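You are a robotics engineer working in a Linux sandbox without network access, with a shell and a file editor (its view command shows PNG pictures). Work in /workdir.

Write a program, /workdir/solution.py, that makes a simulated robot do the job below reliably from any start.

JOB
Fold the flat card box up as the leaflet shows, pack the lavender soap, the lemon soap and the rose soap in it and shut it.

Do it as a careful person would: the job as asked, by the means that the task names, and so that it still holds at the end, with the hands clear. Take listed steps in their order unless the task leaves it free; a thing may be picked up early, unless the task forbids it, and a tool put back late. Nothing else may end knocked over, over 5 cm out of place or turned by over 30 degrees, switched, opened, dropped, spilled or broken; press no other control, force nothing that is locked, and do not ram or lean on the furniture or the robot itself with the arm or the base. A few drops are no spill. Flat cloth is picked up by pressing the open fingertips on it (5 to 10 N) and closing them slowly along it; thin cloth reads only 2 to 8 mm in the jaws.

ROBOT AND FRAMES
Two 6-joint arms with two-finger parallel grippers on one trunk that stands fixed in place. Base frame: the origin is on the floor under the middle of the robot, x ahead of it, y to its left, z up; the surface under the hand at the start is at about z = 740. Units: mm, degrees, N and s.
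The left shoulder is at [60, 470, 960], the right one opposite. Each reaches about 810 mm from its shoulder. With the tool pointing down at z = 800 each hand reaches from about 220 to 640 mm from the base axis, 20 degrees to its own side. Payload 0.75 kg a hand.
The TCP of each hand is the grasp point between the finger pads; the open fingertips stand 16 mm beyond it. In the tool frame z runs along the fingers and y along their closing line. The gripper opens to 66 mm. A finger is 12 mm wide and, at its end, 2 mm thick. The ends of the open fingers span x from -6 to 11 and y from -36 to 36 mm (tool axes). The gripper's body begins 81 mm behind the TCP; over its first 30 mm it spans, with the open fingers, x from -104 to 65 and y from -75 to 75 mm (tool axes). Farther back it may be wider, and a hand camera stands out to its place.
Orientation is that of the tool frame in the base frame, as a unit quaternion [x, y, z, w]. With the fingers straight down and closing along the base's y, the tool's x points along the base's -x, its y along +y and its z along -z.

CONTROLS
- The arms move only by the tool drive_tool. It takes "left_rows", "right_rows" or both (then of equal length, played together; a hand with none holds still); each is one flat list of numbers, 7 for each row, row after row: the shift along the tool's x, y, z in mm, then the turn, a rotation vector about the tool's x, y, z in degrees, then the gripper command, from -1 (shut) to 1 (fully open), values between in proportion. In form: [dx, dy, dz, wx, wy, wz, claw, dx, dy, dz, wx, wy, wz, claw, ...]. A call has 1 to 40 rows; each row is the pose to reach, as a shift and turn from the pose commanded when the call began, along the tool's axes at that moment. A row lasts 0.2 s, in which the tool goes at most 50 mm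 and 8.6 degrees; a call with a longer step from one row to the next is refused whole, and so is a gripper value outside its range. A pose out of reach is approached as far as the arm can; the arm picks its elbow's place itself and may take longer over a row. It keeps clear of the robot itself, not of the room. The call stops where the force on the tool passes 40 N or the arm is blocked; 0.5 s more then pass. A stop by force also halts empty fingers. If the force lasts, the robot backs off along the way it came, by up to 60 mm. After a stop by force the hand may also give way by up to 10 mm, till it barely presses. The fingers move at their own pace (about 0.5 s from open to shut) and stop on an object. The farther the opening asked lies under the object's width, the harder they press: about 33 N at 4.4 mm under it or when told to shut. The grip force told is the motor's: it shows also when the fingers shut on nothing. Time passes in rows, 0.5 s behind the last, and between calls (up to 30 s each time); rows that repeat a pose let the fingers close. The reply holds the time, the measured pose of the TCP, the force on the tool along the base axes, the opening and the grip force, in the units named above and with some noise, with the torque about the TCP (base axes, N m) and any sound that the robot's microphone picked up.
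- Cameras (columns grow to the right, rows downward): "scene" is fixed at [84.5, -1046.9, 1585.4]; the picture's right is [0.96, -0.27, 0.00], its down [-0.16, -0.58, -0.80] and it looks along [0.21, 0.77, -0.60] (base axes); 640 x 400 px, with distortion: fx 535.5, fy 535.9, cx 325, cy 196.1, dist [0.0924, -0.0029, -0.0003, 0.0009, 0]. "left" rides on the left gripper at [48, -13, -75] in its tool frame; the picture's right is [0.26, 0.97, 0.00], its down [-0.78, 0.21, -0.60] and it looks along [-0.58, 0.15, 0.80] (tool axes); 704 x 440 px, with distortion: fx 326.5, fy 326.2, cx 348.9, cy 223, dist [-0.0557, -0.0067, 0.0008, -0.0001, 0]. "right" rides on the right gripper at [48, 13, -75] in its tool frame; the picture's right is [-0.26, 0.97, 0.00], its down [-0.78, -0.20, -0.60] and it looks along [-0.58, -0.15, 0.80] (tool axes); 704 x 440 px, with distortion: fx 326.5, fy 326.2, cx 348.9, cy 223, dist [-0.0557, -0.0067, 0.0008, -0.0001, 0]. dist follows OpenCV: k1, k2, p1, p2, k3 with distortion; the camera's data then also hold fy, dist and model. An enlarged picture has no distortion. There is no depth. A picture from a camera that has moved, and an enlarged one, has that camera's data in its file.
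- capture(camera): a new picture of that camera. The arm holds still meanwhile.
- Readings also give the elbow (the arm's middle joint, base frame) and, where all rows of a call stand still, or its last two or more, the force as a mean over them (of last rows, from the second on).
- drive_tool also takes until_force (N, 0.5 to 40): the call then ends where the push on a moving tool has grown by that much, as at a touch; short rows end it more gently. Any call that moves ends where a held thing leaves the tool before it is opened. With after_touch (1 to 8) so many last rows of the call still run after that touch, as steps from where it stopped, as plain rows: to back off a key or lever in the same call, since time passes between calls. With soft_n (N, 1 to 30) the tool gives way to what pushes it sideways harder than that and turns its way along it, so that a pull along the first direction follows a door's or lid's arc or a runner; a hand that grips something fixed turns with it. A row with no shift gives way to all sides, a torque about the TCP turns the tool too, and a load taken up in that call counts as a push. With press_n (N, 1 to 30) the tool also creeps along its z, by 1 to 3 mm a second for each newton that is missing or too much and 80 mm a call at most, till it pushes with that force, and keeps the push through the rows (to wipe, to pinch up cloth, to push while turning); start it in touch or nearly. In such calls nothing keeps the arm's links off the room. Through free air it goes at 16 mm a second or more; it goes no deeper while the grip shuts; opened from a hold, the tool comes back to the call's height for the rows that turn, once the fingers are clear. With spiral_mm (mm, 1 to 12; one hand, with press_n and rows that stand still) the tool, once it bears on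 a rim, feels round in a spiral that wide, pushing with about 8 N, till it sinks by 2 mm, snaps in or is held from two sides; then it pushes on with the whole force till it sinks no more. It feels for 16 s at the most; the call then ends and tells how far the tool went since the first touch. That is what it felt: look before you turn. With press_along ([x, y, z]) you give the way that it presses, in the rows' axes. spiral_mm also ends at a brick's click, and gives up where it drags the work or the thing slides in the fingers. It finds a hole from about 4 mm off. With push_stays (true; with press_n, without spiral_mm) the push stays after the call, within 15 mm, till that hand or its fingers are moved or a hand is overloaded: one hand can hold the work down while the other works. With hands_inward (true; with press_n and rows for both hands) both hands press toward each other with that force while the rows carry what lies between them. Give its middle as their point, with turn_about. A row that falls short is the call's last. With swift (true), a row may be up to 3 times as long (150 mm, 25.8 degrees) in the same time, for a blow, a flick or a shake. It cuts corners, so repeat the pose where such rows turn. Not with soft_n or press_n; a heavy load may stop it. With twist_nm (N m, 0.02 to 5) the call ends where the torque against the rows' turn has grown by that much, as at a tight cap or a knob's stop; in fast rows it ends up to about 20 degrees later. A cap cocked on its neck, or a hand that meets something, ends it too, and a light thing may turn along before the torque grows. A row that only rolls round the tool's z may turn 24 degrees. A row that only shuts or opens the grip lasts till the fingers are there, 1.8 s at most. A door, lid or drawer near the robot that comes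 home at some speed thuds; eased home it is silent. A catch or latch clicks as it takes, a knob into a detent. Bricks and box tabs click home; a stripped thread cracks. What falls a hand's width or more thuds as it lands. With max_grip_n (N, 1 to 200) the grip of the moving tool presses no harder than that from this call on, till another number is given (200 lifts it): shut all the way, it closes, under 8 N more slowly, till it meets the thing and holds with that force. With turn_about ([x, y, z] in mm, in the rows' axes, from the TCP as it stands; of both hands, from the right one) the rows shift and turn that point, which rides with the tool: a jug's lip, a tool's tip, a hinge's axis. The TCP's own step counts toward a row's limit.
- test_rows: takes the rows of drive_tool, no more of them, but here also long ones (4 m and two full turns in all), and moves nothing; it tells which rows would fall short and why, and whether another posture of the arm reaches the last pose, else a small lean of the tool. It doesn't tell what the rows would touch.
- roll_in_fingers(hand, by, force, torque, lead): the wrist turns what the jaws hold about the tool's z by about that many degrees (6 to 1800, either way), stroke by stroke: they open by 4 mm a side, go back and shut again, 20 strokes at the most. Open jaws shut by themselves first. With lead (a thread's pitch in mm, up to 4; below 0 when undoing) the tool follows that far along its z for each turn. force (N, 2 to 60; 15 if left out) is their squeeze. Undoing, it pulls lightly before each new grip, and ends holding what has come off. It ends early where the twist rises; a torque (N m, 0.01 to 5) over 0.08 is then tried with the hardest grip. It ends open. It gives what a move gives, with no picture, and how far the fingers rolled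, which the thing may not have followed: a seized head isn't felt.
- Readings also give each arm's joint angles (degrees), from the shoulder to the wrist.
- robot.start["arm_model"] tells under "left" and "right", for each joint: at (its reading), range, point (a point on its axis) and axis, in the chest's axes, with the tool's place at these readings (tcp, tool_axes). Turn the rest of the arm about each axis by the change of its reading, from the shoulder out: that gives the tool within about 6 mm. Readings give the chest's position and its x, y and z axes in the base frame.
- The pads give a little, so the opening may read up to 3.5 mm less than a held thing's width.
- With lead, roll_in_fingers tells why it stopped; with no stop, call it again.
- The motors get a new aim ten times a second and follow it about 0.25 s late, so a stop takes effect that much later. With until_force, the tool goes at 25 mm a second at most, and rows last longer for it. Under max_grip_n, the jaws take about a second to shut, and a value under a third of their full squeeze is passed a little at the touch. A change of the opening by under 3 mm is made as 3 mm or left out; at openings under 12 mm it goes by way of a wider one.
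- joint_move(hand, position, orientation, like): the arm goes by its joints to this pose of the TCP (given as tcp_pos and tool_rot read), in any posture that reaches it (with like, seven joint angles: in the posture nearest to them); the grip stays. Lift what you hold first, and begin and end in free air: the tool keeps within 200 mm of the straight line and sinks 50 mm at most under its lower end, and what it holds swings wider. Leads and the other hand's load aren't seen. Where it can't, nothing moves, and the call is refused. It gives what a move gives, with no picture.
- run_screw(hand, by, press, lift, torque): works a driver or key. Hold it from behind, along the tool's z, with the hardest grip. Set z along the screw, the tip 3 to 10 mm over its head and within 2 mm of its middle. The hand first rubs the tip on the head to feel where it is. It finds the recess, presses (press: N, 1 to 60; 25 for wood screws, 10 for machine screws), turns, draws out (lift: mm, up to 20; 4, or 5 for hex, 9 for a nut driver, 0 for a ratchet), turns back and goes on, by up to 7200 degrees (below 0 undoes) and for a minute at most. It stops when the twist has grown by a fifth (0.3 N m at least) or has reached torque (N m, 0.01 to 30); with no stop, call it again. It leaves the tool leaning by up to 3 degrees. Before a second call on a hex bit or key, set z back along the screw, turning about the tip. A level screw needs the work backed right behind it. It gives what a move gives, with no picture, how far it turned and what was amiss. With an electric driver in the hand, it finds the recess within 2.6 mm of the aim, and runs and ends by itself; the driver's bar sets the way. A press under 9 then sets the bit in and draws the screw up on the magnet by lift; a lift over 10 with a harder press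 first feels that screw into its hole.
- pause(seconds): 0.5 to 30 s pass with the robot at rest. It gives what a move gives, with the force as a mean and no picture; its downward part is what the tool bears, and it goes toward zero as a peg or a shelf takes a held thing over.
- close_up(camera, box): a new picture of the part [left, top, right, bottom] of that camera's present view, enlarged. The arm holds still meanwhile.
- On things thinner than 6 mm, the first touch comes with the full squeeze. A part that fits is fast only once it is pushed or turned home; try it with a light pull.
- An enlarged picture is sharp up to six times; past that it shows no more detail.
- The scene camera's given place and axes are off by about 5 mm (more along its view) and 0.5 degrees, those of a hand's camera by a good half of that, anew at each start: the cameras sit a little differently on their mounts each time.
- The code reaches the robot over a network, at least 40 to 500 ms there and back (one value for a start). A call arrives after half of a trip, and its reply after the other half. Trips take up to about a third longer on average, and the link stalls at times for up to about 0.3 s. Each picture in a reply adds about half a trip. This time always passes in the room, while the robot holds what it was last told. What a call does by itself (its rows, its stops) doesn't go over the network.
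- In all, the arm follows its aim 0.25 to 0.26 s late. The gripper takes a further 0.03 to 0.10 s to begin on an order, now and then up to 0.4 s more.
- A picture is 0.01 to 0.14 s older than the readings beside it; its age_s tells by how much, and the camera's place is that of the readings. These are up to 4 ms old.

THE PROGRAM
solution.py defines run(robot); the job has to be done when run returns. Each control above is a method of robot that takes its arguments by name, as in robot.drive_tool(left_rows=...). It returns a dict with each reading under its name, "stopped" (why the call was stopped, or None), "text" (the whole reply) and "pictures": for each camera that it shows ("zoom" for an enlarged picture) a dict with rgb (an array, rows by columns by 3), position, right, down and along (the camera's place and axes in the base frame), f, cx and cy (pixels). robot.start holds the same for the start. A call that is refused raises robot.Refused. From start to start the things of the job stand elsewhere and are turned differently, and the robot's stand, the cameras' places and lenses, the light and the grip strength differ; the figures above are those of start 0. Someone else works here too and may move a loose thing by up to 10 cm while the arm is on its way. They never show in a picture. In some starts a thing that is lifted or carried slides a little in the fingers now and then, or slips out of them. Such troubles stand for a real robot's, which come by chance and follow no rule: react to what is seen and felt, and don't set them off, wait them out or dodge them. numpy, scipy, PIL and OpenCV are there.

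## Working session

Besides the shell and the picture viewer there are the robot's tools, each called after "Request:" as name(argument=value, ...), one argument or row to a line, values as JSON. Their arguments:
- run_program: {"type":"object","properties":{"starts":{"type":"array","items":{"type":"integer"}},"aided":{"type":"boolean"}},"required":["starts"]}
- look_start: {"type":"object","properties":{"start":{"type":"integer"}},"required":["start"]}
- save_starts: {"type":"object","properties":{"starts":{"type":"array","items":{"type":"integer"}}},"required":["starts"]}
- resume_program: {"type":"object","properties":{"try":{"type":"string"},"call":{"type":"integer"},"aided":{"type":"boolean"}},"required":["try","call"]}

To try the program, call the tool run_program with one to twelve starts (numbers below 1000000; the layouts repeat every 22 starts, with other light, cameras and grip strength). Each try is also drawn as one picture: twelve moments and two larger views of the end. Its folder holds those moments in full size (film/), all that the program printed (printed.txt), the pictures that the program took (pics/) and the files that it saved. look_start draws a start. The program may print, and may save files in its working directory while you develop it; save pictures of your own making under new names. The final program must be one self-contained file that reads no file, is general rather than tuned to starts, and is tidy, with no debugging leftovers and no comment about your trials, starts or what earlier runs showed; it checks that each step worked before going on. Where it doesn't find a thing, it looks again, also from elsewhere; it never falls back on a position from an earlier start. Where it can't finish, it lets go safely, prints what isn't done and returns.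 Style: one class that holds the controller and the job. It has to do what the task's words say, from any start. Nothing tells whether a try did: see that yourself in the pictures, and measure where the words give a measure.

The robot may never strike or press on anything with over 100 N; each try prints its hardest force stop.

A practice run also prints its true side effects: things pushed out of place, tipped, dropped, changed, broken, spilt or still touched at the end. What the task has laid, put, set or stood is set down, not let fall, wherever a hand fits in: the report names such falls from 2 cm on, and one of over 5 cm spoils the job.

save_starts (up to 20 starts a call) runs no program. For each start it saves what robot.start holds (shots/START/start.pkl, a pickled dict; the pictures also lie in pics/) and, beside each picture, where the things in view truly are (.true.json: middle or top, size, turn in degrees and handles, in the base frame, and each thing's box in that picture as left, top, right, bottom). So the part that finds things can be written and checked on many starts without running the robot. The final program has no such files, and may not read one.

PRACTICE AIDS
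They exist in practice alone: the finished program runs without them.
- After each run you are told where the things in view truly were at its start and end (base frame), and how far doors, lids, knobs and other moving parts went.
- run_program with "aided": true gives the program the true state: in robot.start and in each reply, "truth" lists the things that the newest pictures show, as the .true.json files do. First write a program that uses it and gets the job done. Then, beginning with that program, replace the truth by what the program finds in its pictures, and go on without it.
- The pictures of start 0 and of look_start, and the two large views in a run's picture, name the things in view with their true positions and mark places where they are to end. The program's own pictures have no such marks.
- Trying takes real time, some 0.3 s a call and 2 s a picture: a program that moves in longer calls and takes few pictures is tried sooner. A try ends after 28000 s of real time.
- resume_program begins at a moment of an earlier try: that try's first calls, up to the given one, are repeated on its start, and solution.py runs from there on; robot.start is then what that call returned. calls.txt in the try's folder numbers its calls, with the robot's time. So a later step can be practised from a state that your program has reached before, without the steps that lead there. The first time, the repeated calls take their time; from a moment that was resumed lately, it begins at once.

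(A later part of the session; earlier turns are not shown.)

```bash
cd /workdir; cat src/3_vis.py
```

```text
    # ------------------------------------------------------------------ seeing

    @staticmethod
    def camera_pose(picture):
        pose = shift(*picture['position'])
        pose[:3, :3] = np.transpose([picture['right'], picture['down'], picture['along']])
        return pose

    @staticmethod
    def lens(picture):
        return np.array([[picture['f'], 0, picture['cx']], [0, picture.get('fy', picture['f']), picture['cy']],
                         [0, 0, 1]])

    def develop(self, picture, pose):
        """Straightens a picture and tells the green table from the tan card, whatever the colour cast."""
        lens = self.lens(picture)
        rgb = cv2.undistort(np.ascontiguousarray(picture['rgb']), lens, np.array(picture.get('dist', np.zeros(5))))
        rgb = cv2.GaussianBlur(rgb.astype(np.float32), (0, 0), .7)
        red, green, blue = np.moveaxis(rgb, -1, 0)
        warmth, yellowness = (red - green) / (red + green + 1), (green - blue) / (green + blue + 1)
        plain = (yellowness > .045) & (yellowness < .3) & (green > .5 * np.percentile(green, 85))
        warmth -= np.percentile(warmth[plain], 8) if plain.any() else 0
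        return View(rgb, lens, pose, warmth, plain & (warmth < .03), plain & (warmth > .04) & (warmth < .22))

    def capture(self, camera):
        picture = self.robot.capture(camera=camera)['pictures'][camera]
        if camera not in HANDS:
            return self.develop(picture, self.camera_pose(picture))
        self.joints[camera] = self.ik(camera, self.camera_pose(picture) @ inv(self.mount0[camera]))
        return self.develop(picture, self.tool(camera) @ self.mount[camera])

    @staticmethod
    def project(lens, pose, points):
        local = apply(inv(pose), points)
        return local[..., :2] / np.maximum(local[..., 2:], 10) * lens.diagonal()[:2] + lens[:2, 2]

    @staticmethod
    def sample(image, pixels):
        return map_coordinates(image.astype(np.float32), [pixels[..., 1], pixels[..., 0]], order=1)

    def from_above(self, view, image):
        """An image of a view, laid on the map of the table."""
        return self.sample(image, self.project(view.lens, view.pose, MAP.reshape(-1, 3))).reshape(MAP.shape[:2])

    def footprint(self, box, eye=1e6 * UP):
        """The squares of the map that the card hides from an eye."""
        covered = np.zeros(MAP.shape[:2], np.uint8)
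        for name, frame in self.panel_frames(box).items():
            rays = apply(frame, LOCAL[name]) - eye
            corners = eye + rays * (box[2, 3] - eye[2]) / np.minimum(rays[:, 2:], -30)
            cv2.fillPoly(covered, [np.round((corners - MAP[0, 0])[:, 1::-1] / CELL * 16).astype(np.int32)], 1, shift=4)
        return covered > 0

    def find_card(self, views, headings):
        """The pose in which the card's outline best parts card from table in these views, and how well."""
        seen = sum(self.from_above(v, v.card) - self.from_above(v, v.table) for v in views).clip(-1, 1)
        middle, half, found = np.array(MAP.shape[:2]) // 2, 85, []
        eye = views[0].pose[:3, 3] - self.box[:3, 3] + MAP[tuple(middle)]
        for turn in headings:
            depth = distance_map(~self.footprint(shift(*MAP[tuple(middle)]) @ rz(turn), eye))
            depth = depth[middle[0] - half:middle[0] + half + 1, middle[1] - half:middle[1] + half + 1]
            pattern = np.where(abs(depth) < 35, np.sign(depth), .1 * (depth > 0))
            score = cv2.filter2D(seen, -1, pattern, borderType=cv2.BORDER_CONSTANT) / abs(pattern).sum()
            best = np.unravel_index(score.argmax(), score.shape)
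            found.append((score[best], turn, *MAP[best][:2]))
        score, turn, x, y = max(found)
        return shift(x, y, self.box[2, 3]) @ rz(turn), score

    def rim(self, frames, points=RIM_POINT, chosen=slice(None)):
        """Points given in the frames of the rim's panels, in the base frame."""
        return apply(np.array(list(frames.values()))[RIM_PANEL[chosen]], points[:, None])[:, 0]

    def silhouette(self, view, frames):
        """The rim's samples on the card's silhouette: numbers, points, pixels and outward normals."""
        def pixels(points):
            return self.project(view.lens, view.pose, self.rim(frames, points))

        middle, face = pixels(RIM_POINT), np.array([0, 0, CARD / 2])
        normals = unit((pixels(RIM_POINT + RIM_ALONG) - middle)[:, ::-1] * [1, -1])
        normals *= np.sign(((pixels(RIM_POINT + RIM_OUT) - middle) * normals).sum(1))[:, None]
        points = RIM_POINT + face * np.sign(((pixels(RIM_POINT + face) - middle) * normals).sum(1))[:, None]
        covered = np.zeros(view.warmth.shape, np.uint8)
        for name, frame in frames.items():
            corners = self.project(view.lens, view.pose, apply(frame, np.vstack([LOCAL[name] + face,
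                                                                                 LOCAL[name] - face])))
            cv2.fillConvexPoly(covered, cv2.convexHull(np.round(corners).astype(np.int32)), 1)
        places = pixels(points)
        free = sum(self.sample(covered, places + step * normals) for step in (3, 6)) == 0
        chosen = np.flatnonzero(free & (places > 0).all(1) & (places < covered.shape[::-1]).all(1))
        return chosen, points[chosen], places[chosen], normals[chosen]

    def borders(self, view, frames, reach):
        """Pairs the silhouette's samples with borders of card and table within reach."""
        chosen, points, places, normals = self.silhouette(view, frames)
        steps = np.arange(-reach - 4, reach + 4.1, .5)
        lines = places[:, None] + normals[:, None] * steps[:, None]
        warmth = self.sample(view.warmth, lines)
        drop = (warmth[:, 6:-10] - warmth[:, 10:-6]) * (
            self.sample(view.card, lines[:, :-16]) * self.sample(view.table, lines[:, 16:]) > .5)
        best, row = drop[:, 1:-1].argmax(1) + 1, np.arange(len(drop))
        before, peak, after = (drop[row, best + k] for k in (-1, 0, 1))
        offsets = steps[best + 8] + np.clip((before - after) / (4 * (before - 2 * peak + after) - 1e-9), -.25, .25)
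        good = peak > .015
        return chosen[good], points[good], (places + normals * offsets[:, None])[good], normals[good]

    def fit_card(self, views, box, leeway, hinges=(), reaches=(24, 14, 8, 4, 3)):
        """Fits the box's pose and the hinges whose angles are given to its silhouette in views.

        leeway says how far the pose may stray in each of its six ways.
        Returns the pose, the angles and the number of samples that agree."""
        guess = np.r_[np.zeros(6), [hinges[name] for name in hinges]]
        spread, x, errors = np.r_[leeway, np.full(len(hinges), 15)], guess, np.zeros(0)

        def frames(x):
            return self.panel_frames(box @ to_pose(x[:6]), **dict(zip(hinges, x[6:])))

        def residuals(x):
            placed = frames(x)
            return np.concatenate([((self.project(v.lens, v.pose, self.rim(placed, points, chosen)) - pixels)
                                    * normals).sum(1) for v, (chosen, points, pixels, normals) in zip(views, pairs)])

        for reach in reaches:
            pairs = [self.borders(view, frames(x), reach) for view in views]
            soft = max(reach / 6, .5)
            x = least_squares(lambda x: np.r_[np.arcsinh(residuals(x) / soft) * 2, (x - guess) / spread * 3], x,
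                              loss='cauchy' if reach < 20 else 'linear', f_scale=3, x_scale=spread, max_nfev=12).x
            errors = residuals(x)
        return box @ to_pose(x[:6]), dict(zip(hinges, x[6:])), (abs(errors) < 1.2).sum()

    def viewpoints(self, hand, points, near=210, far=330, count=2000):
        """Free postures in which a hand's camera faces points, and the share of them that each sees."""
        middle, uniform, other = points.mean(0), self.random.uniform, OTHER[hand]
        poses = pointing(heading(middle - SHOULDER[hand]) + uniform(-75, 75, count), uniform(0, 55, count),
                         uniform(-170, 170, count))
        cameras = poses @ self.mount[hand]
        gaze = unit(cameras[:, :3, 2] - uniform(0, .3, (count, 1)) * cameras[:, :3, 1])
        poses[:, :3, 3] = (middle + uniform(-30, 30, (count, 3)) - gaze * uniform(near, far, (count, 1))
                           - cameras[:, :3, 3])
        q = self.ik(hand, poses)
        q = q[(self.ease(q) > 8) & (gaze[:, 2] < -.65)]
        q = q[np.minimum(self.clearance(hand, q, OPEN, self.panel_frames()), self.apart(hand, q, OPEN)) > 35]
        cameras, (lens, size) = self.fk(hand, q) @ self.mount[hand], self.optics[hand]
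        pixels = self.project(lens, cameras, points)
        seen = ((pixels > 10) & (pixels < np.subtract(size, 10))).all(-1)
        eyes = cameras[:, None, :3, 3]
        rays = points - eyes
        seen &= (eyes + rays * (PLATE_TOP - eyes[..., 2:]) / rays[..., 2:])[..., 0] > PLATE_FRONT
        seen &= points[:, 0] > PLATE_FRONT
        seen &= (pixels[..., 1] < .62 * size[1]) | (abs(pixels[..., 0] / size[0] - .5) < .1)
        own, radii = self.spheres(hand, q, OPEN)
        for centres, sizes in ((own[:, :len(FINGERS)], radii[:len(FINGERS)] + 3),
                               self.spheres(other, self.wanted(other), self.gap[other])):
            along = np.maximum(unit(rays) @ np.swapaxes(centres - eyes, -1, -2), 0)
            seen &= (((centres - eyes) ** 2).sum(-1)[:, None] - along ** 2 > sizes ** 2).all(-1)
        return q, seen.mean(1)

    def outer_rim(self):
        """Some points of the card's silhouette as seen from straight above."""
        frames = self.panel_frames()
        points = self.rim(frames)
        return points[self.lookup(distance_map(~self.footprint(self.box)), points) < 6][::5]

    def survey(self, hand, count=7):
        """Pictures of the flat blank from postures that differ much: the joints' readings, views and fits."""
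        q, share = self.viewpoints(hand, self.outer_rim())
        q = q[share > .7 * share.max(initial=0)]
        if len(q) < count:
            raise Trouble('the blank cannot be seen well enough')
        chosen = [q[q[:, 5].argmin()]]
        while len(chosen) < count:
            chosen.append(q[np.linalg.norm((q[:, None] - chosen) * [2, 1.5, 1, 1, 1, .6], axis=-1).min(1).argmax()])
        found = []
        for posture in sorted(chosen, key=lambda posture: posture[5]):
            self.travel(hand, Way(self.fk(hand, posture), OPEN))
            view = self.capture(hand)
            box, _ = self.find_card([view], heading(self.box[:3, 0]) + np.arange(-12, 13, 3))
            box, _, agreeing = self.fit_card([view], box, [100, 100, 50, 20, 20, 30], reaches=(36, 24, 14, 8, 4, 3, 3))
            if agreeing > 80:
                found.append((hand, self.joints[hand], view, inv(view.pose) @ box))
        if len(found) < 4:
            raise Trouble('the blank is not where it seemed to be')
        self.park(hand)
        return found

    def calibrate(self, sightings, touches=()):
        """Finds the joints' offsets, the cameras' mounts and the blank's pose that explain what was seen and felt.

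        Returns how badly each sighting fits."""
        ahead, start = shift(0, 0, 150), self.box

        def unpack(x):
            self.box = start @ shift(*x[:3]) @ rz(x[3])
            for hand, (offset, mount) in zip(HANDS, x[4:].reshape(2, 2, 6)):
                self.offset[hand], self.mount[hand] = offset, self.mount0[hand] @ to_pose(mount)

        def residuals(x):
            unpack(x)
            errors = [to_vector(inv(self.fk(h, q + self.offset[h]) @ self.mount[h] @ ahead) @ self.box
                                @ inv(sighted) @ ahead) * [2, 2, 2, 8, 8, 8] for h, q, _, sighted in sightings]
            heights = [apply(self.fk(h, q + self.offset[h]), TIP)[2] - self.box[2, 3] - CARD for h, q in touches]
            return np.r_[np.ravel(errors), np.multiply(heights, 5), x[4:] / np.tile([1, 1, 1, 2, 2, 2, 3, 3, 4, .4, .4, .4], 2),
                         (self.box[2, 3] - TABLE) / 3]

        fit = least_squares(residuals, np.zeros(28), loss='soft_l1', f_scale=2)
        unpack(fit.x)
        return abs(fit.fun[:6 * len(sightings)]).reshape(-1, 6).max(1)

    def map_table(self, views):
        """Maps the top of the table, what lies on it, and the tall white leaflet."""
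        free, white = self.footprint(self.box), np.zeros(MAP.shape[:2], bool)
        for view in views:
            low, high = view.rgb.min(-1), view.rgb.max(-1)
            free |= self.from_above(view, view.table) > .9
            white |= self.from_above(view, ~view.table & ~view.card & (low > .75 * high)
                                     & (low > .6 * np.percentile(high, 85))) > .5
        free = distance_map(distance_map(free) < 12) < -12
        top = cv2.fillConvexPoly(np.zeros(free.shape, np.uint8),
                                 cv2.convexHull(np.argwhere(free)[:, ::-1].astype(np.int32)), 1) > 0
        self.top, self.room = distance_map(~top), distance_map(top & ~free & (MAP[..., 0] > PLATE_FRONT + 15))
        white = distance_map(distance_map(white & ~free) < 30) < -30
        broad = distance_map(distance_map(white) < -65) < 100
        self.tall = distance_map(broad & ~free & (MAP[..., 0] > PLATE_FRONT + 100) & (distance_map(top) < 120))
        ahead, behind = self.lookup(self.tall, apply(self.box, [0, -85, 0]) + np.multiply.outer([100, -100], np.eye(2, 3)))
        self.lean = .47 * np.r_[unit(behind - ahead), 0]
        self.soaps = {**self.find_soaps(views[0]), **self.find_soaps(views[1])}

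    def get_bearings(self):
        """Finds the blank, learns the true places of hands and cameras from it, and maps the table."""
        views = [self.capture('scene')]
        for hand in HANDS:
            self.settle(hand, self.ik(hand, self.park_pose(hand)))
        views.append(self.capture('scene'))
        self.box, score = self.find_card(views, range(0, 360, 4))
        if score < .3:
            self.box, score = self.find_card(views + [self.capture(hand) for hand in HANDS], range(0, 360, 4))
        self.tall = distance_map((distance_map(self.footprint(self.box)) > 90) & (MAP[..., 0] > PLATE_FRONT + 100))
        sightings = self.survey('right') + self.survey('left')
        errors = self.calibrate(sightings)
        if np.median(errors) > 4 or (errors > 15).sum() > 2 or errors[-2:].min() > 15:
            raise Trouble('the cameras do not agree on where the blank lies')
        sightings = [sighting for sighting, error in zip(sightings, errors) if error <= 15]
        views += [view._replace(pose=self.box @ inv(sighted)) for _, _, view, sighted in sightings]
        self.map_table(views)
        self.calibrate(sightings, [(hand, self.touch_floor(hand)) for hand in HANDS])
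```

```bash
cd /workdir; cat src/4_plan.py
```

```text
    # ------------------------------------------------------------------ choosing how to do a step

    def postures(self, hand, poses, gaps, forces, panels=None, tips=6):
        """For poses in the base frame: the joints' true and commanded angles, and the margin that they leave."""
        q = self.ik(hand, poses)
        margin = self.ease(q)
        commanded, good = q.copy(), margin > 0
        gaps, forces = np.broadcast_to(gaps, margin.shape), np.broadcast_to(forces, margin.shape + (3,))
        commanded[good] += self.yielding(hand, q[good], forces[good])
        margin[good] = np.min([margin[good], self.ease(commanded[good]) + 15, self.off_robot(hand, commanded[good]),
                               self.clearance(hand, q[good], gaps[good], panels, tips)], axis=0)
        return q, commanded, margin

    def card_room(self, box, **angles):
        """How far the card keeps from the robot's plate and the things on the table, and its floor from the edge."""
        points = self.rim(self.panel_frames(box, **angles))
        above = np.maximum(points[:, 2] - PLATE_TOP, PLATE_BOTTOM - points[:, 2] + box[2, 3] - TABLE + 4)
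        plate = np.maximum(points[:, 0] - PLATE_FRONT, 4 * above)
        beside = np.where(points[:, 2] < box[2, 3] + 40, self.lookup(self.room, points), self.lookup(self.tall, points))
        borne = self.lookup(self.top, points) + 70 * (RIM_PANEL > 0)
        return min(plate.min(), beside.min() + 4, borne.min())

    def presses(self, hand, box, spots, count, tilt=50):
        """Random poses within reach, the steepest first, in which shut fingers press on spots of the box's floor."""
        uniform, tries = self.random.uniform, 8 * count
        points = apply(box, [(x, y, CARD) for x, y in spots])[self.random.integers(len(spots), size=tries)]
        outward = heading(points - SHOULDER[hand])
        sway = uniform(-1, 1, tries) * uniform(60, 180, tries)
        poses = tip_at(points, pointing(outward + sway, uniform(0, tilt, tries), sway + uniform(-180, 180, tries)))
        poses = poses[self.ease(self.ik(hand, poses)) > 8][:count]
        return poses[poses[:, 2, 2].argsort()]

    @staticmethod
    def bracing(force, pinch, tip=0.):
        """The force with which one hand holds the card against the other's."""
        return np.multiply(force, [-1, -1, 0]) * (.9 if tip else .6) - (0 if tip else 18 if pinch else 22) * UP

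    def holds(self, hand, box, spots, keys, moving):
        """Poses in which a hand may hold the card down during keys: poses, margins, true and commanded spheres."""
        poses = self.presses(hand, box, spots, 400) if spots else box @ self.wall_grips(FRONT)
        if box is self.box and hand in self.holding and self.pinching[hand] != bool(spots) and (not spots or min(
                np.linalg.norm(apply(inv(box) @ self.holding[hand], TIP)[:2] - spots, axis=1)) < 22):
            poses = np.concatenate([[self.holding[hand]], poses])
        force = box[:3, :3] @ self.bracing(max((key.force for key in keys), key=np.linalg.norm), not spots)
        q, commanded, margin = self.postures(hand, poses, 0 if spots else 36, force, self.panel_frames(box),
                                             10 if spots else 14)
        for key in keys[::3]:
            panels = {name: frame for name, frame in self.panel_frames(box, **key.angles).items() if name in moving}
            good = margin > 0
            margin[good] = np.minimum(margin[good], self.clearance(hand, q[good], 0, panels, 10))
        good = margin > 0
        return (inv(box) @ poses[good], margin[good], self.spheres(hand, q[good], 0)[0],
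                self.spheres(hand, commanded[good], OPEN)[0])

    def key_margins(self, hand, box, poses, gaps, forces, panels):
        """The margins that keys leave; low fingertips need the bare table under them."""
        tips = apply(box @ poses, TIP)
        ground = np.minimum(self.lookup(self.room, tips) - gaps / 2 - 8, self.lookup(self.top, tips) + 5)
        q, commanded, margins = self.postures(hand, box @ poses, gaps, forces @ box[:3, :3].T, panels)
        return q, commanded, np.minimum(margins, np.maximum(ground, tips[..., 2] - box[2, 3] - BOARD)).min(1)

    def best_plan(self, box, step, enough=10.):
        """The first way of doing a step that leaves enough margin, or else the widest."""
        best, options = Plan(), step.options
        card = min(self.card_room(box, **key.angles) for key in options[0][0][::2])
        still = {name: frame for name, frame in self.panel_frames(box).items() if name not in step.moving}
        poses, gaps, forces = (np.array([[key[i] for key in keys] for keys, _ in options]) for i in range(3))
        for hand in sorted(HANDS, key=lambda hand: hand in self.holding) if card > 0 else ():
            q = self.ik(hand, box @ poses)
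            reached = np.flatnonzero((self.ease(q).min(1) > best.margin) & (abs(np.diff(q, axis=1)).max((1, 2)) < 120))
            for some in (slice(3, None, 9), slice(None)):
                q, commanded, margins = self.key_margins(hand, box, poses[reached, some], gaps[reached, some],
                                                         forces[reached, some], still)
                reached, q, commanded, margins = (a[margins > best.margin] for a in (reached, q, commanded, margins))
            margins, known = np.minimum(margins, min(card, enough)), {}
            for i in np.argsort(-margins, kind='stable')[:40]:
                keys, spots = options[reached[i]]
                held = [key for key in keys if key.held]
                if margins[i] <= best.margin:
                    break
                if str(spots) not in known:
                    known[str(spots)] = self.holds(OTHER[hand], box, spots, held, step.moving)
                holds, room, true, pressed = known[str(spots)]
                own, forced = self.spheres(hand, q[i], gaps[reached[i]])[0], self.spheres(hand, commanded[i], OPEN)[0]
                live = np.arange(len(holds))
                room = np.minimum(room, margins[i])
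                for k in np.roll(range(len(held)), 6)[::2]:
                    room[live] = np.min([room[live], self.between(true[live], own[k]) - 6,
                                         self.between(pressed[live], forced[k], links_only=True)], axis=0)
                    live = live[room[live] > best.margin]
                if len(live):
                    pick = live[room[live].argmax()]
                    best = Plan(room[pick], hand, keys, holds[pick], not spots, step.hinges)
            if best.margin >= enough:
                break
        return best

    def any_plan(self, box, steps):
        """A plan for the first of some steps that leaves enough margin, or else for the widest."""
        best = Plan()
        for step in steps:
            if best.margin < 10:
                best = max(best, self.best_plan(box, step), key=lambda plan: plan.margin)
        return best

    # ------------------------------------------------------------------ working on the card

    def press(self, hand, pose, force=22.):
        """Sets shut fingers down in a pose given in the box's frame, and presses."""
        pose = self.box @ pose
        self.travel(hand, Way(shift(0, 0, 25) @ pose, 0))
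        self.move({hand: [Way(shift(0, 0, 3) @ pose, 0)]})
        self.move({hand: [Way(pose, 0, -2 * UP), Way(pose, 0, -force * UP)]}, speed=15)
        self.holding[hand], self.pinching[hand] = pose, False

    def pinch(self, hand, pose):
        """Takes an upright wall from above, in a pose given in the box's frame."""
        pose = self.box @ pose
        self.travel(hand, Way(shift(0, 0, 50) @ pose, 36))
        self.move({hand: [Way(pose, 36), Way(pose, 0), Way(pose, 0)]}, max_grip_n=200)
        self.holding[hand], self.pinching[hand] = pose, True
        self.check_grip(hand, (SINGLE[0], DOUBLE[1]))

    def check_grip(self, hand, wanted):
        if not wanted[0] < self.reply[hand + '_opening'] < wanted[1]:
            raise Trouble(f'the {hand} hand does not hold the card as it should')

    def let_go(self, *hands):
        """Takes hands that hold the card off it."""
        for hand in hands or HANDS:
            if self.holding.pop(hand, None) is not None:
                self.watched = False
                pose, (gap, rise) = self.tool(hand), (30, 50) if self.pinching[hand] else (0, 25)
                self.move({hand: [Way(pose, 0), Way(pose, gap), Way(shift(0, 0, rise) @ pose, gap)]})

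    def touch_floor(self, hand):
        """The joints' readings with the fingertips resting on the box's floor."""
        poses = self.presses(hand, self.box, [(30, 0), (30, 50), (-30, 50)], 400, tilt=35)
        margin = self.postures(hand, poses, 0, np.zeros(3), tips=10)[2] - 200 * poses[:, 2, 2]
        self.press(hand, inv(self.box) @ poses[margin.argmax()], force=6)
        joints = self.joints[hand]
        self.let_go()
        self.park(hand)
        return joints

    def follow(self, hand, keys, limit=8.):
        """Takes a hand through keys while the other braces the card; returns the lag at each tracked key."""
        other, turn, extra, lags, pending, braces = OTHER[hand], self.box[:3, :3], 0., [], [], []
        self.watched = False
        for key, following in zip(keys, keys[1:] + [None]):
            if not key.speed:
                self.read(self.robot.pause(seconds=5))
                continue
            if not key.held and other in self.holding:
                self.let_go(other)
                self.park(other)
            track = np.zeros(3) if key.track is None else turn @ key.track
            pending.append(Way(self.box @ key.pose, key.gap, turn @ key.force + extra * track))
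            if other in self.holding:
                pivot = self.box @ shift(0, np.sign(key.tip) * PANELS['front wall'].hinge[1], 0)
                braces.append(Way(pivot @ rx(-key.tip) @ inv(pivot) @ self.holding[other], 0,
                                  self.bracing(pending[-1].force, self.pinching[other], key.tip)))
            if (key.track is None and not key.grip and following
                    and (following.speed, following.squeeze) == (key.speed, key.squeeze)):
                continue
            self.move({hand: pending, other: braces} if braces else {hand: pending}, key.speed, max_grip_n=key.squeeze)
            if key.grip:
                self.check_grip(hand, key.grip)
            self.angles.update(key.angles)
            if key.track is not None:
                q, tip = self.wanted(hand), apply(pending[-1].pose, TIP)
                give = (apply(self.fk(hand, q + self.yielding(hand, q, track)), TIP) - tip) @ track
                lags.append((tip - apply(self.tool(hand), TIP)) @ track)
                extra = np.clip(extra + .8 * lags[-1] / give, -limit / 4, limit)
            self.note(hand, key, extra)
            pending, braces = [], []
        return lags

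    def note(self, hand, key, extra):
        pass

    def perform(self, plan):
        """Lets one hand hold the card, makes sure of its place, and takes the other through the plan's keys."""
        other, planned, self.doubtful = OTHER[plan.hand], self.box, plan.hinges
        self.let_go(plan.hand)
        if other not in self.holding or abs(self.holding[other] - self.box @ plan.hold).max() > .01:
            self.let_go(other)
            if min(self.apart(other, np.array([self.wanted(other), self.ik(other, self.box @ plan.hold)]), OPEN)) < 60:
                self.park(*HANDS if self.tool(other)[2, 3] > self.tool(plan.hand)[2, 3] else [plan.hand])
            (self.pinch if plan.pinch else self.press)(other, plan.hold)
        if not self.watched:
            self.look(plan.hand)
        if np.linalg.norm(to_vector(inv(planned) @ self.box) * [1, 1, 1, 2, 2, 2]) > 14:
            raise Trouble('the box has left its place')
        self.travel(plan.hand, Way(self.box @ plan.keys[0].pose, plan.keys[0].gap))
        return self.follow(plan.hand, plan.keys)

    def view_from(self, hand, points, judge=None, **limits):
        """Takes a free hand to where its camera sees points well, and takes a picture."""
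        q, share = self.viewpoints(hand, points, **limits)
        if not len(q):
            raise Trouble('there is no place to look from')
        merit = share - np.linalg.norm((q - self.wanted(hand)) * [2, 2, 1.5, 1, 1, 1], axis=1) / 1200
        if judge:
            merit += judge((self.fk(hand, q) @ self.mount[hand])[:, :3, 3])
        self.travel(hand, Way(self.fk(hand, q[merit.argmax()]), OPEN))
        return self.capture(hand)

    def guess_angles(self, view, hinges):
        """The angles of some hinges at which the box covers the most card and the least table in a view."""
        evidence = view.card[::2, ::2].astype(int) - view.table[::2, ::2]

        def merit(angles):
            covered = np.zeros(evidence.shape, np.uint8)
            for name, frame in self.panel_frames(**angles).items():
                corners = self.project(view.lens, view.pose, apply(frame, LOCAL[name]))
                cv2.fillPoly(covered, [np.round(corners * 8).astype(np.int32)], 1, shift=4)
            return evidence[covered > 0].sum() - sum(abs(angles[name] - self.angles[name]) for name in hinges) / 4

        ranges = [range(-40 * (name in EARS), 105, 4 * len(hinges)) for name in hinges]
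        return max((dict(zip(hinges, angles)) for angles in product(*ranges)), key=merit)

    def locate(self, view, hinges=()):
        """Corrects the box's pose and the angles of some hinges from a view; tells whether it shows the box."""
        leeway, expected = [15, 15, .3, .1, .1, 4], {name: self.angles[name] for name in hinges}
        fits = [self.fit_card([view], self.box, leeway, guess, (10, 6, 4, 3))
                for guess in [expected] + [self.guess_angles(view, hinges)] * bool(hinges)]
        likely = max(fits, key=lambda fit: fit[2])[1]
        self.angles.update(likely)
        found = self.find_card([view], heading(self.box[:3, 0]) + np.arange(-30, 31, 3))[0]
        fits += [self.fit_card([view], box, leeway, likely) for box in (self.box, found)]
        box, angles, agreeing = max(fits, key=lambda fit: fit[2])
        self.note_fit(fits)
        if agreeing < 50:
            self.angles.update(expected)
            return False
        self.box = shift(*box[:2, 3], self.box[2, 3]) @ rz(heading(box[:3, 0]))
        self.angles.update(angles)
        return True

    def note_fit(self, fits):
        pass

    def look(self, hand, *hinges):
        """Looks at the card with a free hand, and measures its place and the angles of some hinges."""
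        def telling(eyes):
            """A wall is best seen from within and the shut lid from behind: then the edge stands against the table."""
            local = apply(inv(self.panel_frames()[hinges[-1]]), eyes) - [LENGTH[hinges[-1]], 0, 0]
            best = -140 if hinges[-1] == 'lid' and self.angles['lid'] > 70 else 28
            return -np.maximum(abs(heading(local[:, ::2]) - best) - 14, 0) / 40

        for _ in range(3):
            points = self.outer_rim()
            if hinges:
                own = np.isin(RIM_PANEL, [NAMES.index(name) for name in CHAINS.get(hinges[0], hinges)])
                points = np.vstack([points[::2], *(self.rim(self.panel_frames(**{hinges[0]: angle}))[own][::5]
                                                   for angle in (0, self.angles[hinges[0]]))])
            if self.locate(self.view_from(hand, points, telling if hinges else None), hinges):
                self.watched = OTHER[hand] in self.holding
                return
            self.park(hand)
            box, score = self.find_card([self.capture('scene')], heading(self.box[:3, 0]) + np.arange(-60, 61, 4))
            if score > .25:
                self.box = box
        raise Trouble('the box is not to be seen')
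```

```bash
cd /workdir; cat src/5_fold.py src/6_move.py
```

```text
    # ------------------------------------------------------------------ the ways of folding

    def crease(self, name):
        """A panel's hinge in the box's frame."""
        return self.panel_frames(np.eye(4))[PANELS[name].parent] @ LINK[name]

    def round_crease(self, name, along, flip, gap, entry, lean, sway):
        """A maker of keys that put the outer fingertip on the outermost panel of those on a level hinge.

        A key is given by that panel's slope and the distance from its own hinge. At a flat panel the tool
        is square to the edge and leans by entry; as it rises the tool takes on the given lean and sway."""
        hinge, chain = self.crease(name), CHAINS.get(name, {name: 1})

        def bent(slope):
            elastic = min(slope / sum(chain.values()), ELASTIC)
            angles = {part: elastic * weight for part, weight in chain.items()}
            return {**angles, name: slope - sum(angles.values()) + elastic}

        def key(slope, radius, push=0., fold=0., speed=60., tracked=False, panel=None, tip=0.):
            share = np.clip((slope - 28) / 70, 0, 1)
            frame = self.panel_frames(np.eye(4), **bent(slope))[list(chain)[-1]]
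            orientation = hinge @ rx(share * sway) @ pointing(180, entry + share * (lean - entry), flip)
            finger = np.sign(orientation[:3, 1] @ hinge[:3, 0])
            return Key(tip_at(apply(frame, [radius, along, -CARD / 2]), orientation, gap, finger), gap,
                       frame[:3, :3] @ [-push, 0, fold], speed, bent(slope if panel is None else panel),
                       frame[:3, 2] if tracked else None, tip=tip)
        return key

    def wall_options(self, name, top, rest, push, fold, tip=0.):
        """Ways to raise a wall by the far edge of its outermost panel, up to a slope.

        The fingertip has to get under a flat panel's edge. Either the other hand tips the box by a wall
        for that, or the panel is first lifted by friction till its crease sets a little."""
        chain, options = CHAINS.get(name, [name]), []
        now, length = sum(self.angles[part] for part in chain), sum(LENGTH[part] for part in chain)
        pace, slack, depth = 14 + length / 7, 950 / length, 6 + length / 27
        edge = INNER_EDGE if name == 'front wall' else LENGTH[list(chain)[-1]]
        reach = EXTENT[NAMES.index(list(chain)[-1]), 1, 1] - 13
        for (lean, sway), along, flip, gap in product(((6, 0), (6, 20), (6, -20), (28, 0), (24, 20), (24, -20)),
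                                                      (0, -reach, reach, -22, 22), (90, -90), (40., 62.)[bool(tip):]):
            key = self.round_crease(name, along, flip, gap, 18 if tip else 6, lean, sway)
            against = [key(0, edge + 6, 0, -3, 30), key(0, edge, push / 4, -4, 20), key(0, edge, push, -5, 20),
                       key(0, edge, push, -1, 20), key(6, edge, push, fold * .4, pace)]
            if tip and now < 45:
                above = key(now + 4 * slack, edge + 20, panel=now)
                keys = [above, above._replace(tip=tip), key(slack / 4, edge + 14, tip=tip),
                        key(slack / 4, edge, speed=25., tip=tip), key(slack / 4, edge, push, speed=25., tip=tip),
                        key(slack, edge, push, fold / 2, pace, tip=tip / 2)]
            else:
                keys = [key(now + slack / 2, edge + 40, panel=now), key(max(now - slack, 4), edge + 12, panel=now)]
                if now < 5:
                    keys += [*against, *(key(26 * k, edge, push, fold * more, pace) for k, more in
                                         ((.5, .7), (.75, .9), (1, 1), (.65, .3), (.3, -.2))),
                             key(8, edge + 10, speed=30.)]
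                keys += against if now < 45 else [key(now - slack, edge - 4, panel=now)]
            if now < 45:
                keys += [key(14, edge - depth / 8, push, fold * .7, pace, True),
                         key(34, edge - depth / 4, push * .9, fold, pace, True),
                         key(54, edge - depth / 2, push * .65, fold, pace, True)]
            keys += [key(slope, edge - depth, 0, fold, 2 * pace, True) for slope in (*np.linspace(max(now, 76), top, 4), top)]
            keys += [key(top, edge - depth, 0, fold, 0), *(key(slope, edge - depth) for slope in np.linspace(top, rest, 4)[1:]),
                     key(rest - slack, edge - depth, panel=rest), key(rest - slack, edge + 40, panel=rest)]
            line = apply(self.crease(name), [(x, along * .8, 0) for x in range(-150, -40, 20)])[:, :2]
            options.append((keys, None if tip else [tuple(spot) for spot in line.round()]))
        return options

    def twist_options(self, name, top, rest, spot, headings, holds=None, skews=(0,)):
        """Ways to pinch a panel at a spot and to turn it with the wrist.

        The tool comes from one of the headings in the panel's plane, on the side that lies higher.
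        top and rest give the hinges' angles at the end of the fold and once the card has sprung back.
        The open jaws may start with a skew, which shortens the wrist's turn."""
        upper = np.sign(self.crease(name)[2, 1] + .1)
        now, options = {part: self.angles[part] for part in top}, []

        def stages(a, b, count):
            return [{part: a[part] + t * (b[part] - a[part]) for part in a} for t in np.linspace(0, 1, count)]

        for skew, head, flip in product(skews, headings, (90, -90)):
            grip = tip_at([spot[0], upper * spot[1], 0], rz(upper * head) @ ry(-90) @ rz(flip))

            def key(angles, gap=0., back=0., speed=60.):
                return Key(self.panel_frames(np.eye(4), **angles)[name] @ grip @ shift(0, 0, -back), gap,
                           np.zeros(3), speed, angles)

            wide, first = 34 + skew / 3 if name in EARS else 50, {**now, name: now[name] + skew}
            askew = shift(*(apply(key(now).pose, TIP) - apply(key(first).pose, TIP)))
            keys = [Key(askew @ key(first, back=back).pose, wide, angles=now) for back in (40, 0)]
            keys += [key(first), key(first)._replace(grip=SINGLE), *map(key, stages(first, top, 9)[1:-1]),
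                     key(top)._replace(grip=SINGLE), key(top, speed=0), *map(key, stages(top, rest, 4)[1:]),
                     key(rest, wide - 12), key(rest, wide - 12, 40)]
            options.append((keys, holds))
        return options

    def roll_options(self):
        """Ways to roll the wall top and the inner wall over with the leading finger, and to pinch them home."""
        hinge, options, chain = self.crease('front wall'), [], CHAINS['front wall']
        for along, flip, sway in product((0, -40, 40), (90, -90), (0, -20, 20, -35, 35)):
            orientation = hinge @ rx(sway) @ pointing(180, 0, flip)
            inner = -np.sign(orientation[:3, 1] @ hinge[:3, 0])

            def rolling(angles, radius, fold=0., pull=0., off=0., gap=46.):
                frame = self.panel_frames(np.eye(4), **dict(zip(chain, angles)))['inner wall']
                return Key(tip_at(apply(frame, [radius, along, -CARD / 2 - off]), orientation, gap, inner), gap,
                           frame[:3, :3] @ [pull, 0, fold], 40., dict(zip(chain, angles)),
                           frame[:3, 2] if fold > 4 else None)

            def straddling(gap, height, press=0., speed=25.):
                return Key(tip_at(apply(hinge, [-3.5 - gap / 2 - max(0, gap - 20) / 2.4, along, height]), orientation,
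                                  gap, inner), gap, -press * UP, speed, dict.fromkeys(chain, 90))

            now = [self.angles[name] for name in chain]
            keys = [rolling(now, 70, off=45), rolling(now, 36, off=57), rolling((70, 8, 6), 18, 2, off=18),
                    rolling((90, 10, 8), 15, 4, off=5), rolling((90, 40, 12), 17, 8), rolling((87, 70, 13), 17, 9, -2),
                    rolling((85, 94, 14), 17, 10, -2), rolling((88, 92, 22), 30, 7, 3, gap=42.),
                    rolling((88, 90, 45), 36, 6, 4, gap=40.), straddling(38, 12, 7), straddling(38, 2, 9),
                    straddling(36, 5), straddling(20, 5), straddling(0, 5), straddling(0, 5, speed=0),
                    straddling(0, 5)._replace(grip=DOUBLE), straddling(20, 5, speed=20.), straddling(20, 80, speed=60.)]
            options.append((keys, FLOOR_SPOTS))
        return options

    def seat_options(self, along):
        """Ways to pinch the rolled front wall lightly and to wipe down along it, so that its tabs click home."""
        hinge, options = self.crease('front wall'), []
        for sway, flip in product((0, -15, 15, -30, 30), (90, -90)):
            def key(height, gap=0., press=0., squeeze=200., speed=20., grip=None):
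                return Key(tip_at(apply(hinge, [-3.5, along, height]), hinge @ rx(sway) @ pointing(180, 0, flip)),
                           gap, -press * UP, speed, squeeze=squeeze, grip=grip)

            options.append(([key(80, 30, speed=60.), key(12, 30, speed=60.), key(12), key(12, grip=DOUBLE),
                             key(12, 0, 0, 10, grip=DOUBLE), key(12, 0, 8, 10, grip=DOUBLE), key(11, 0, 14, 10, grip=DOUBLE),
                             key(10, 0, 18, 10, grip=DOUBLE), key(10, 0, 0, 10), key(10, 20), key(80, 20, speed=60.)],
                            FLOOR_SPOTS))
        return options

    def lid_options(self):
        """Ways to swing the lid over with the shut fingers behind it, and to press it down."""
        hinge, first, options = self.crease('back wall'), self.angles['back wall'], []
        now = first + self.angles['lid']
        for sway, along, flip in product((0, 20, -20, 35, -35), (0, 30, -30), (90, -90)):
            def bent(slope):
                wall = min(90, first + .77 * (slope - now))
                return {'back wall': wall, 'lid': slope - wall}

            def key(slope, radius, lean=45., fold=0., push=0., panel=None):
                frame = self.panel_frames(np.eye(4), **bent(slope))['lid']
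                return Key(tip_at(apply(frame, [radius, along, -CARD / 2]), hinge @ rx(sway) @ pointing(180, lean, flip)),
                           0, frame[:3, :3] @ [-push, 0, fold], 50. if slope <= 120 else 30., bent(panel or slope),
                           frame[:3, 2] if fold else None, held=slope <= 104)

            under = max(now - 9, 2.5)
            keys = [key(now + 4, 235, panel=now), key(under, 205, panel=now), key(under, 174, panel=now),
                    key(now + 4, 171, push=2), key(now + 16, 170, fold=1, push=2),
                    key(max(now + 24, 48), 168, fold=1.4, push=1.5),
                    *(key(slope, radius, 45, fold, 1) for slope, radius, fold in
                      ((70, 166, 1.5), (88, 158, 2), (104, 145, 2), (120, 130, 2))),
                    *(key(slope, 122, lean, fold) for slope, lean, fold in
                      ((132, 42, 1.6), (144, 38, 1.6), (155, 34, 1.6), (163, 30, 1.6), (171, 30, 2), (176, 30, 2.2),
                       (179.5, 30, 2.4), (179.5, 30, 2.4)))]
            keys += [keys[-1]._replace(speed=0), key(175, 122, 30, panel=180), key(150, 122, 30, panel=180)]
            options.append((keys, None))
        return options

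    # ------------------------------------------------------------------ moving the box

    def wall_grips(self, walls=NAMES):
        """Poses, in the box's frame, in which the jaws take an upright wall from above."""
        spots = {name: (25, 0) for name in SIDES if name in walls and abs(self.angles[name] - 90) < 20}
        if self.angles['inner wall'] > 80:
            spots = {'front wall': (18, 3.5), **spots}
        return np.array([tip_at(apply(self.crease(name) @ ry(-self.angles[name]), [height, along, inward]),
                                self.crease(name) @ ry(90 - self.angles[name]) @ rx(sway) @ pointing(180, 0, flip))
                         for (name, (height, inward)), sway, along, flip in product(
                             spots.items(), (0, -18, 18, -36, 36), (0, -35, 35, -60, 60), (90, -90))])

    def way_to(self, goal):
        """A hand and its pose on the card that can take the box to a goal: by a wall, or else by pressing."""
        boxes, best = [blend(self.box, goal, t) for t in np.linspace(0, 1, 5)], (3., None, None)
        if min(map(self.card_room, boxes[1:])) < min(5, self.card_room(self.box)):
            return None
        grips = self.wall_grips()
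        for hand in HANDS:
            poses = grips if len(grips) else inv(self.box) @ self.presses(hand, self.box, [(0, 0)], 200, tilt=20)
            if len(poses):
                margin = np.min([self.postures(hand, box @ poses, 36 * bool(len(grips)), np.zeros(3),
                                               self.panel_frames(box), 14)[2] for box in boxes], axis=0).clip(max=10)
                best = max(best, (margin.max(), hand, poses[margin.argmax()]), key=lambda way: way[0])
        return best[1:] if best[1] else None

    def carry(self, hand, grip, goal):
        """Takes the box to a new place by one of its walls."""
        self.pinch(hand, grip)
        self.move({hand: [Way(shift(0, 0, 2) @ blend(self.box, goal, t) @ grip, 0) for t in np.linspace(0, 1, 5)]
                   + [Way(goal @ grip, 0)]}, speed=70, turn=15)
        self.box = goal
        self.let_go()

    def drag(self, hand, hold, wanted, force):
        """Presses the fingertips on a thing and shifts it; returns how far they got."""
        self.press(hand, hold, force)
        start, pull = apply(self.tool(hand), TIP), np.zeros(3)
        for attempt in range(4):
            lag = (start + wanted - apply(self.tool(hand), TIP)) * [1, 1, 0]
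            if np.linalg.norm(lag) < 5:
                break
            pull += .3 * force * unit(lag) if attempt == 0 else .15 * lag.clip(-12, 12)
            self.move({hand: [Way(shift(*wanted) @ self.box @ hold, 0, pull - force * UP)]}, speed=40)
        moved = (apply(self.tool(hand), TIP) - start) * [1, 1, 0]
        self.let_go()
        return moved

    def slide(self, hand, hold, goal):
        """Pushes the flat blank to a new place."""
        self.box = shift(*self.drag(hand, hold, (goal - self.box)[:3, 3], 12.)) @ self.box

    def places(self):
        """Poses that the box might be given, those that suit both arms first."""
        now = heading(self.box[:3, 0])
        turns = now + np.arange(-48, 49, 12) if len(self.wall_grips()) else [now]
        found = np.array(list(product(range(250, 470, 15), range(-240, 121, 20), turns)), float)
        effort = (np.linalg.norm((found - [350, -20, 0]) * [1, 1, 2.5], axis=1)
                  + np.linalg.norm((found - [*self.box[:2, 3], now]) * [1, 1, 2.5], axis=1) / 2)
        return (shift(x, y, self.box[2, 3]) @ rz(turn) for x, y, turn in found[effort.argsort()])

    def arrange(self, planner, step):
        """Plans a step, and first moves the box if the step cannot be done where it lies."""
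        for _ in range(3):
            plan = planner(self.box, step)
            if plan.margin > 3:
                return plan
            found, tried = [], 0
            for goal in self.places():
                if self.card_room(goal) > 12:
                    margin, tried = planner(goal, step).margin, tried + 1
                    if margin > 4 and (way := self.way_to(goal)):
                        found.append((margin, goal, way))
                    if found and found[-1][0] >= 10 or len(found) > 12 or tried > 400:
                        break
            if not found:
                break
            _, goal, (hand, pose) = max(found, key=lambda option: option[0])
            self.let_go()
            self.park(OTHER[hand])
            (self.carry if len(self.wall_grips()) else self.slide)(hand, pose, goal)
            self.look(hand)
        raise Trouble('there is no place for the box where the hands can work on it')
```

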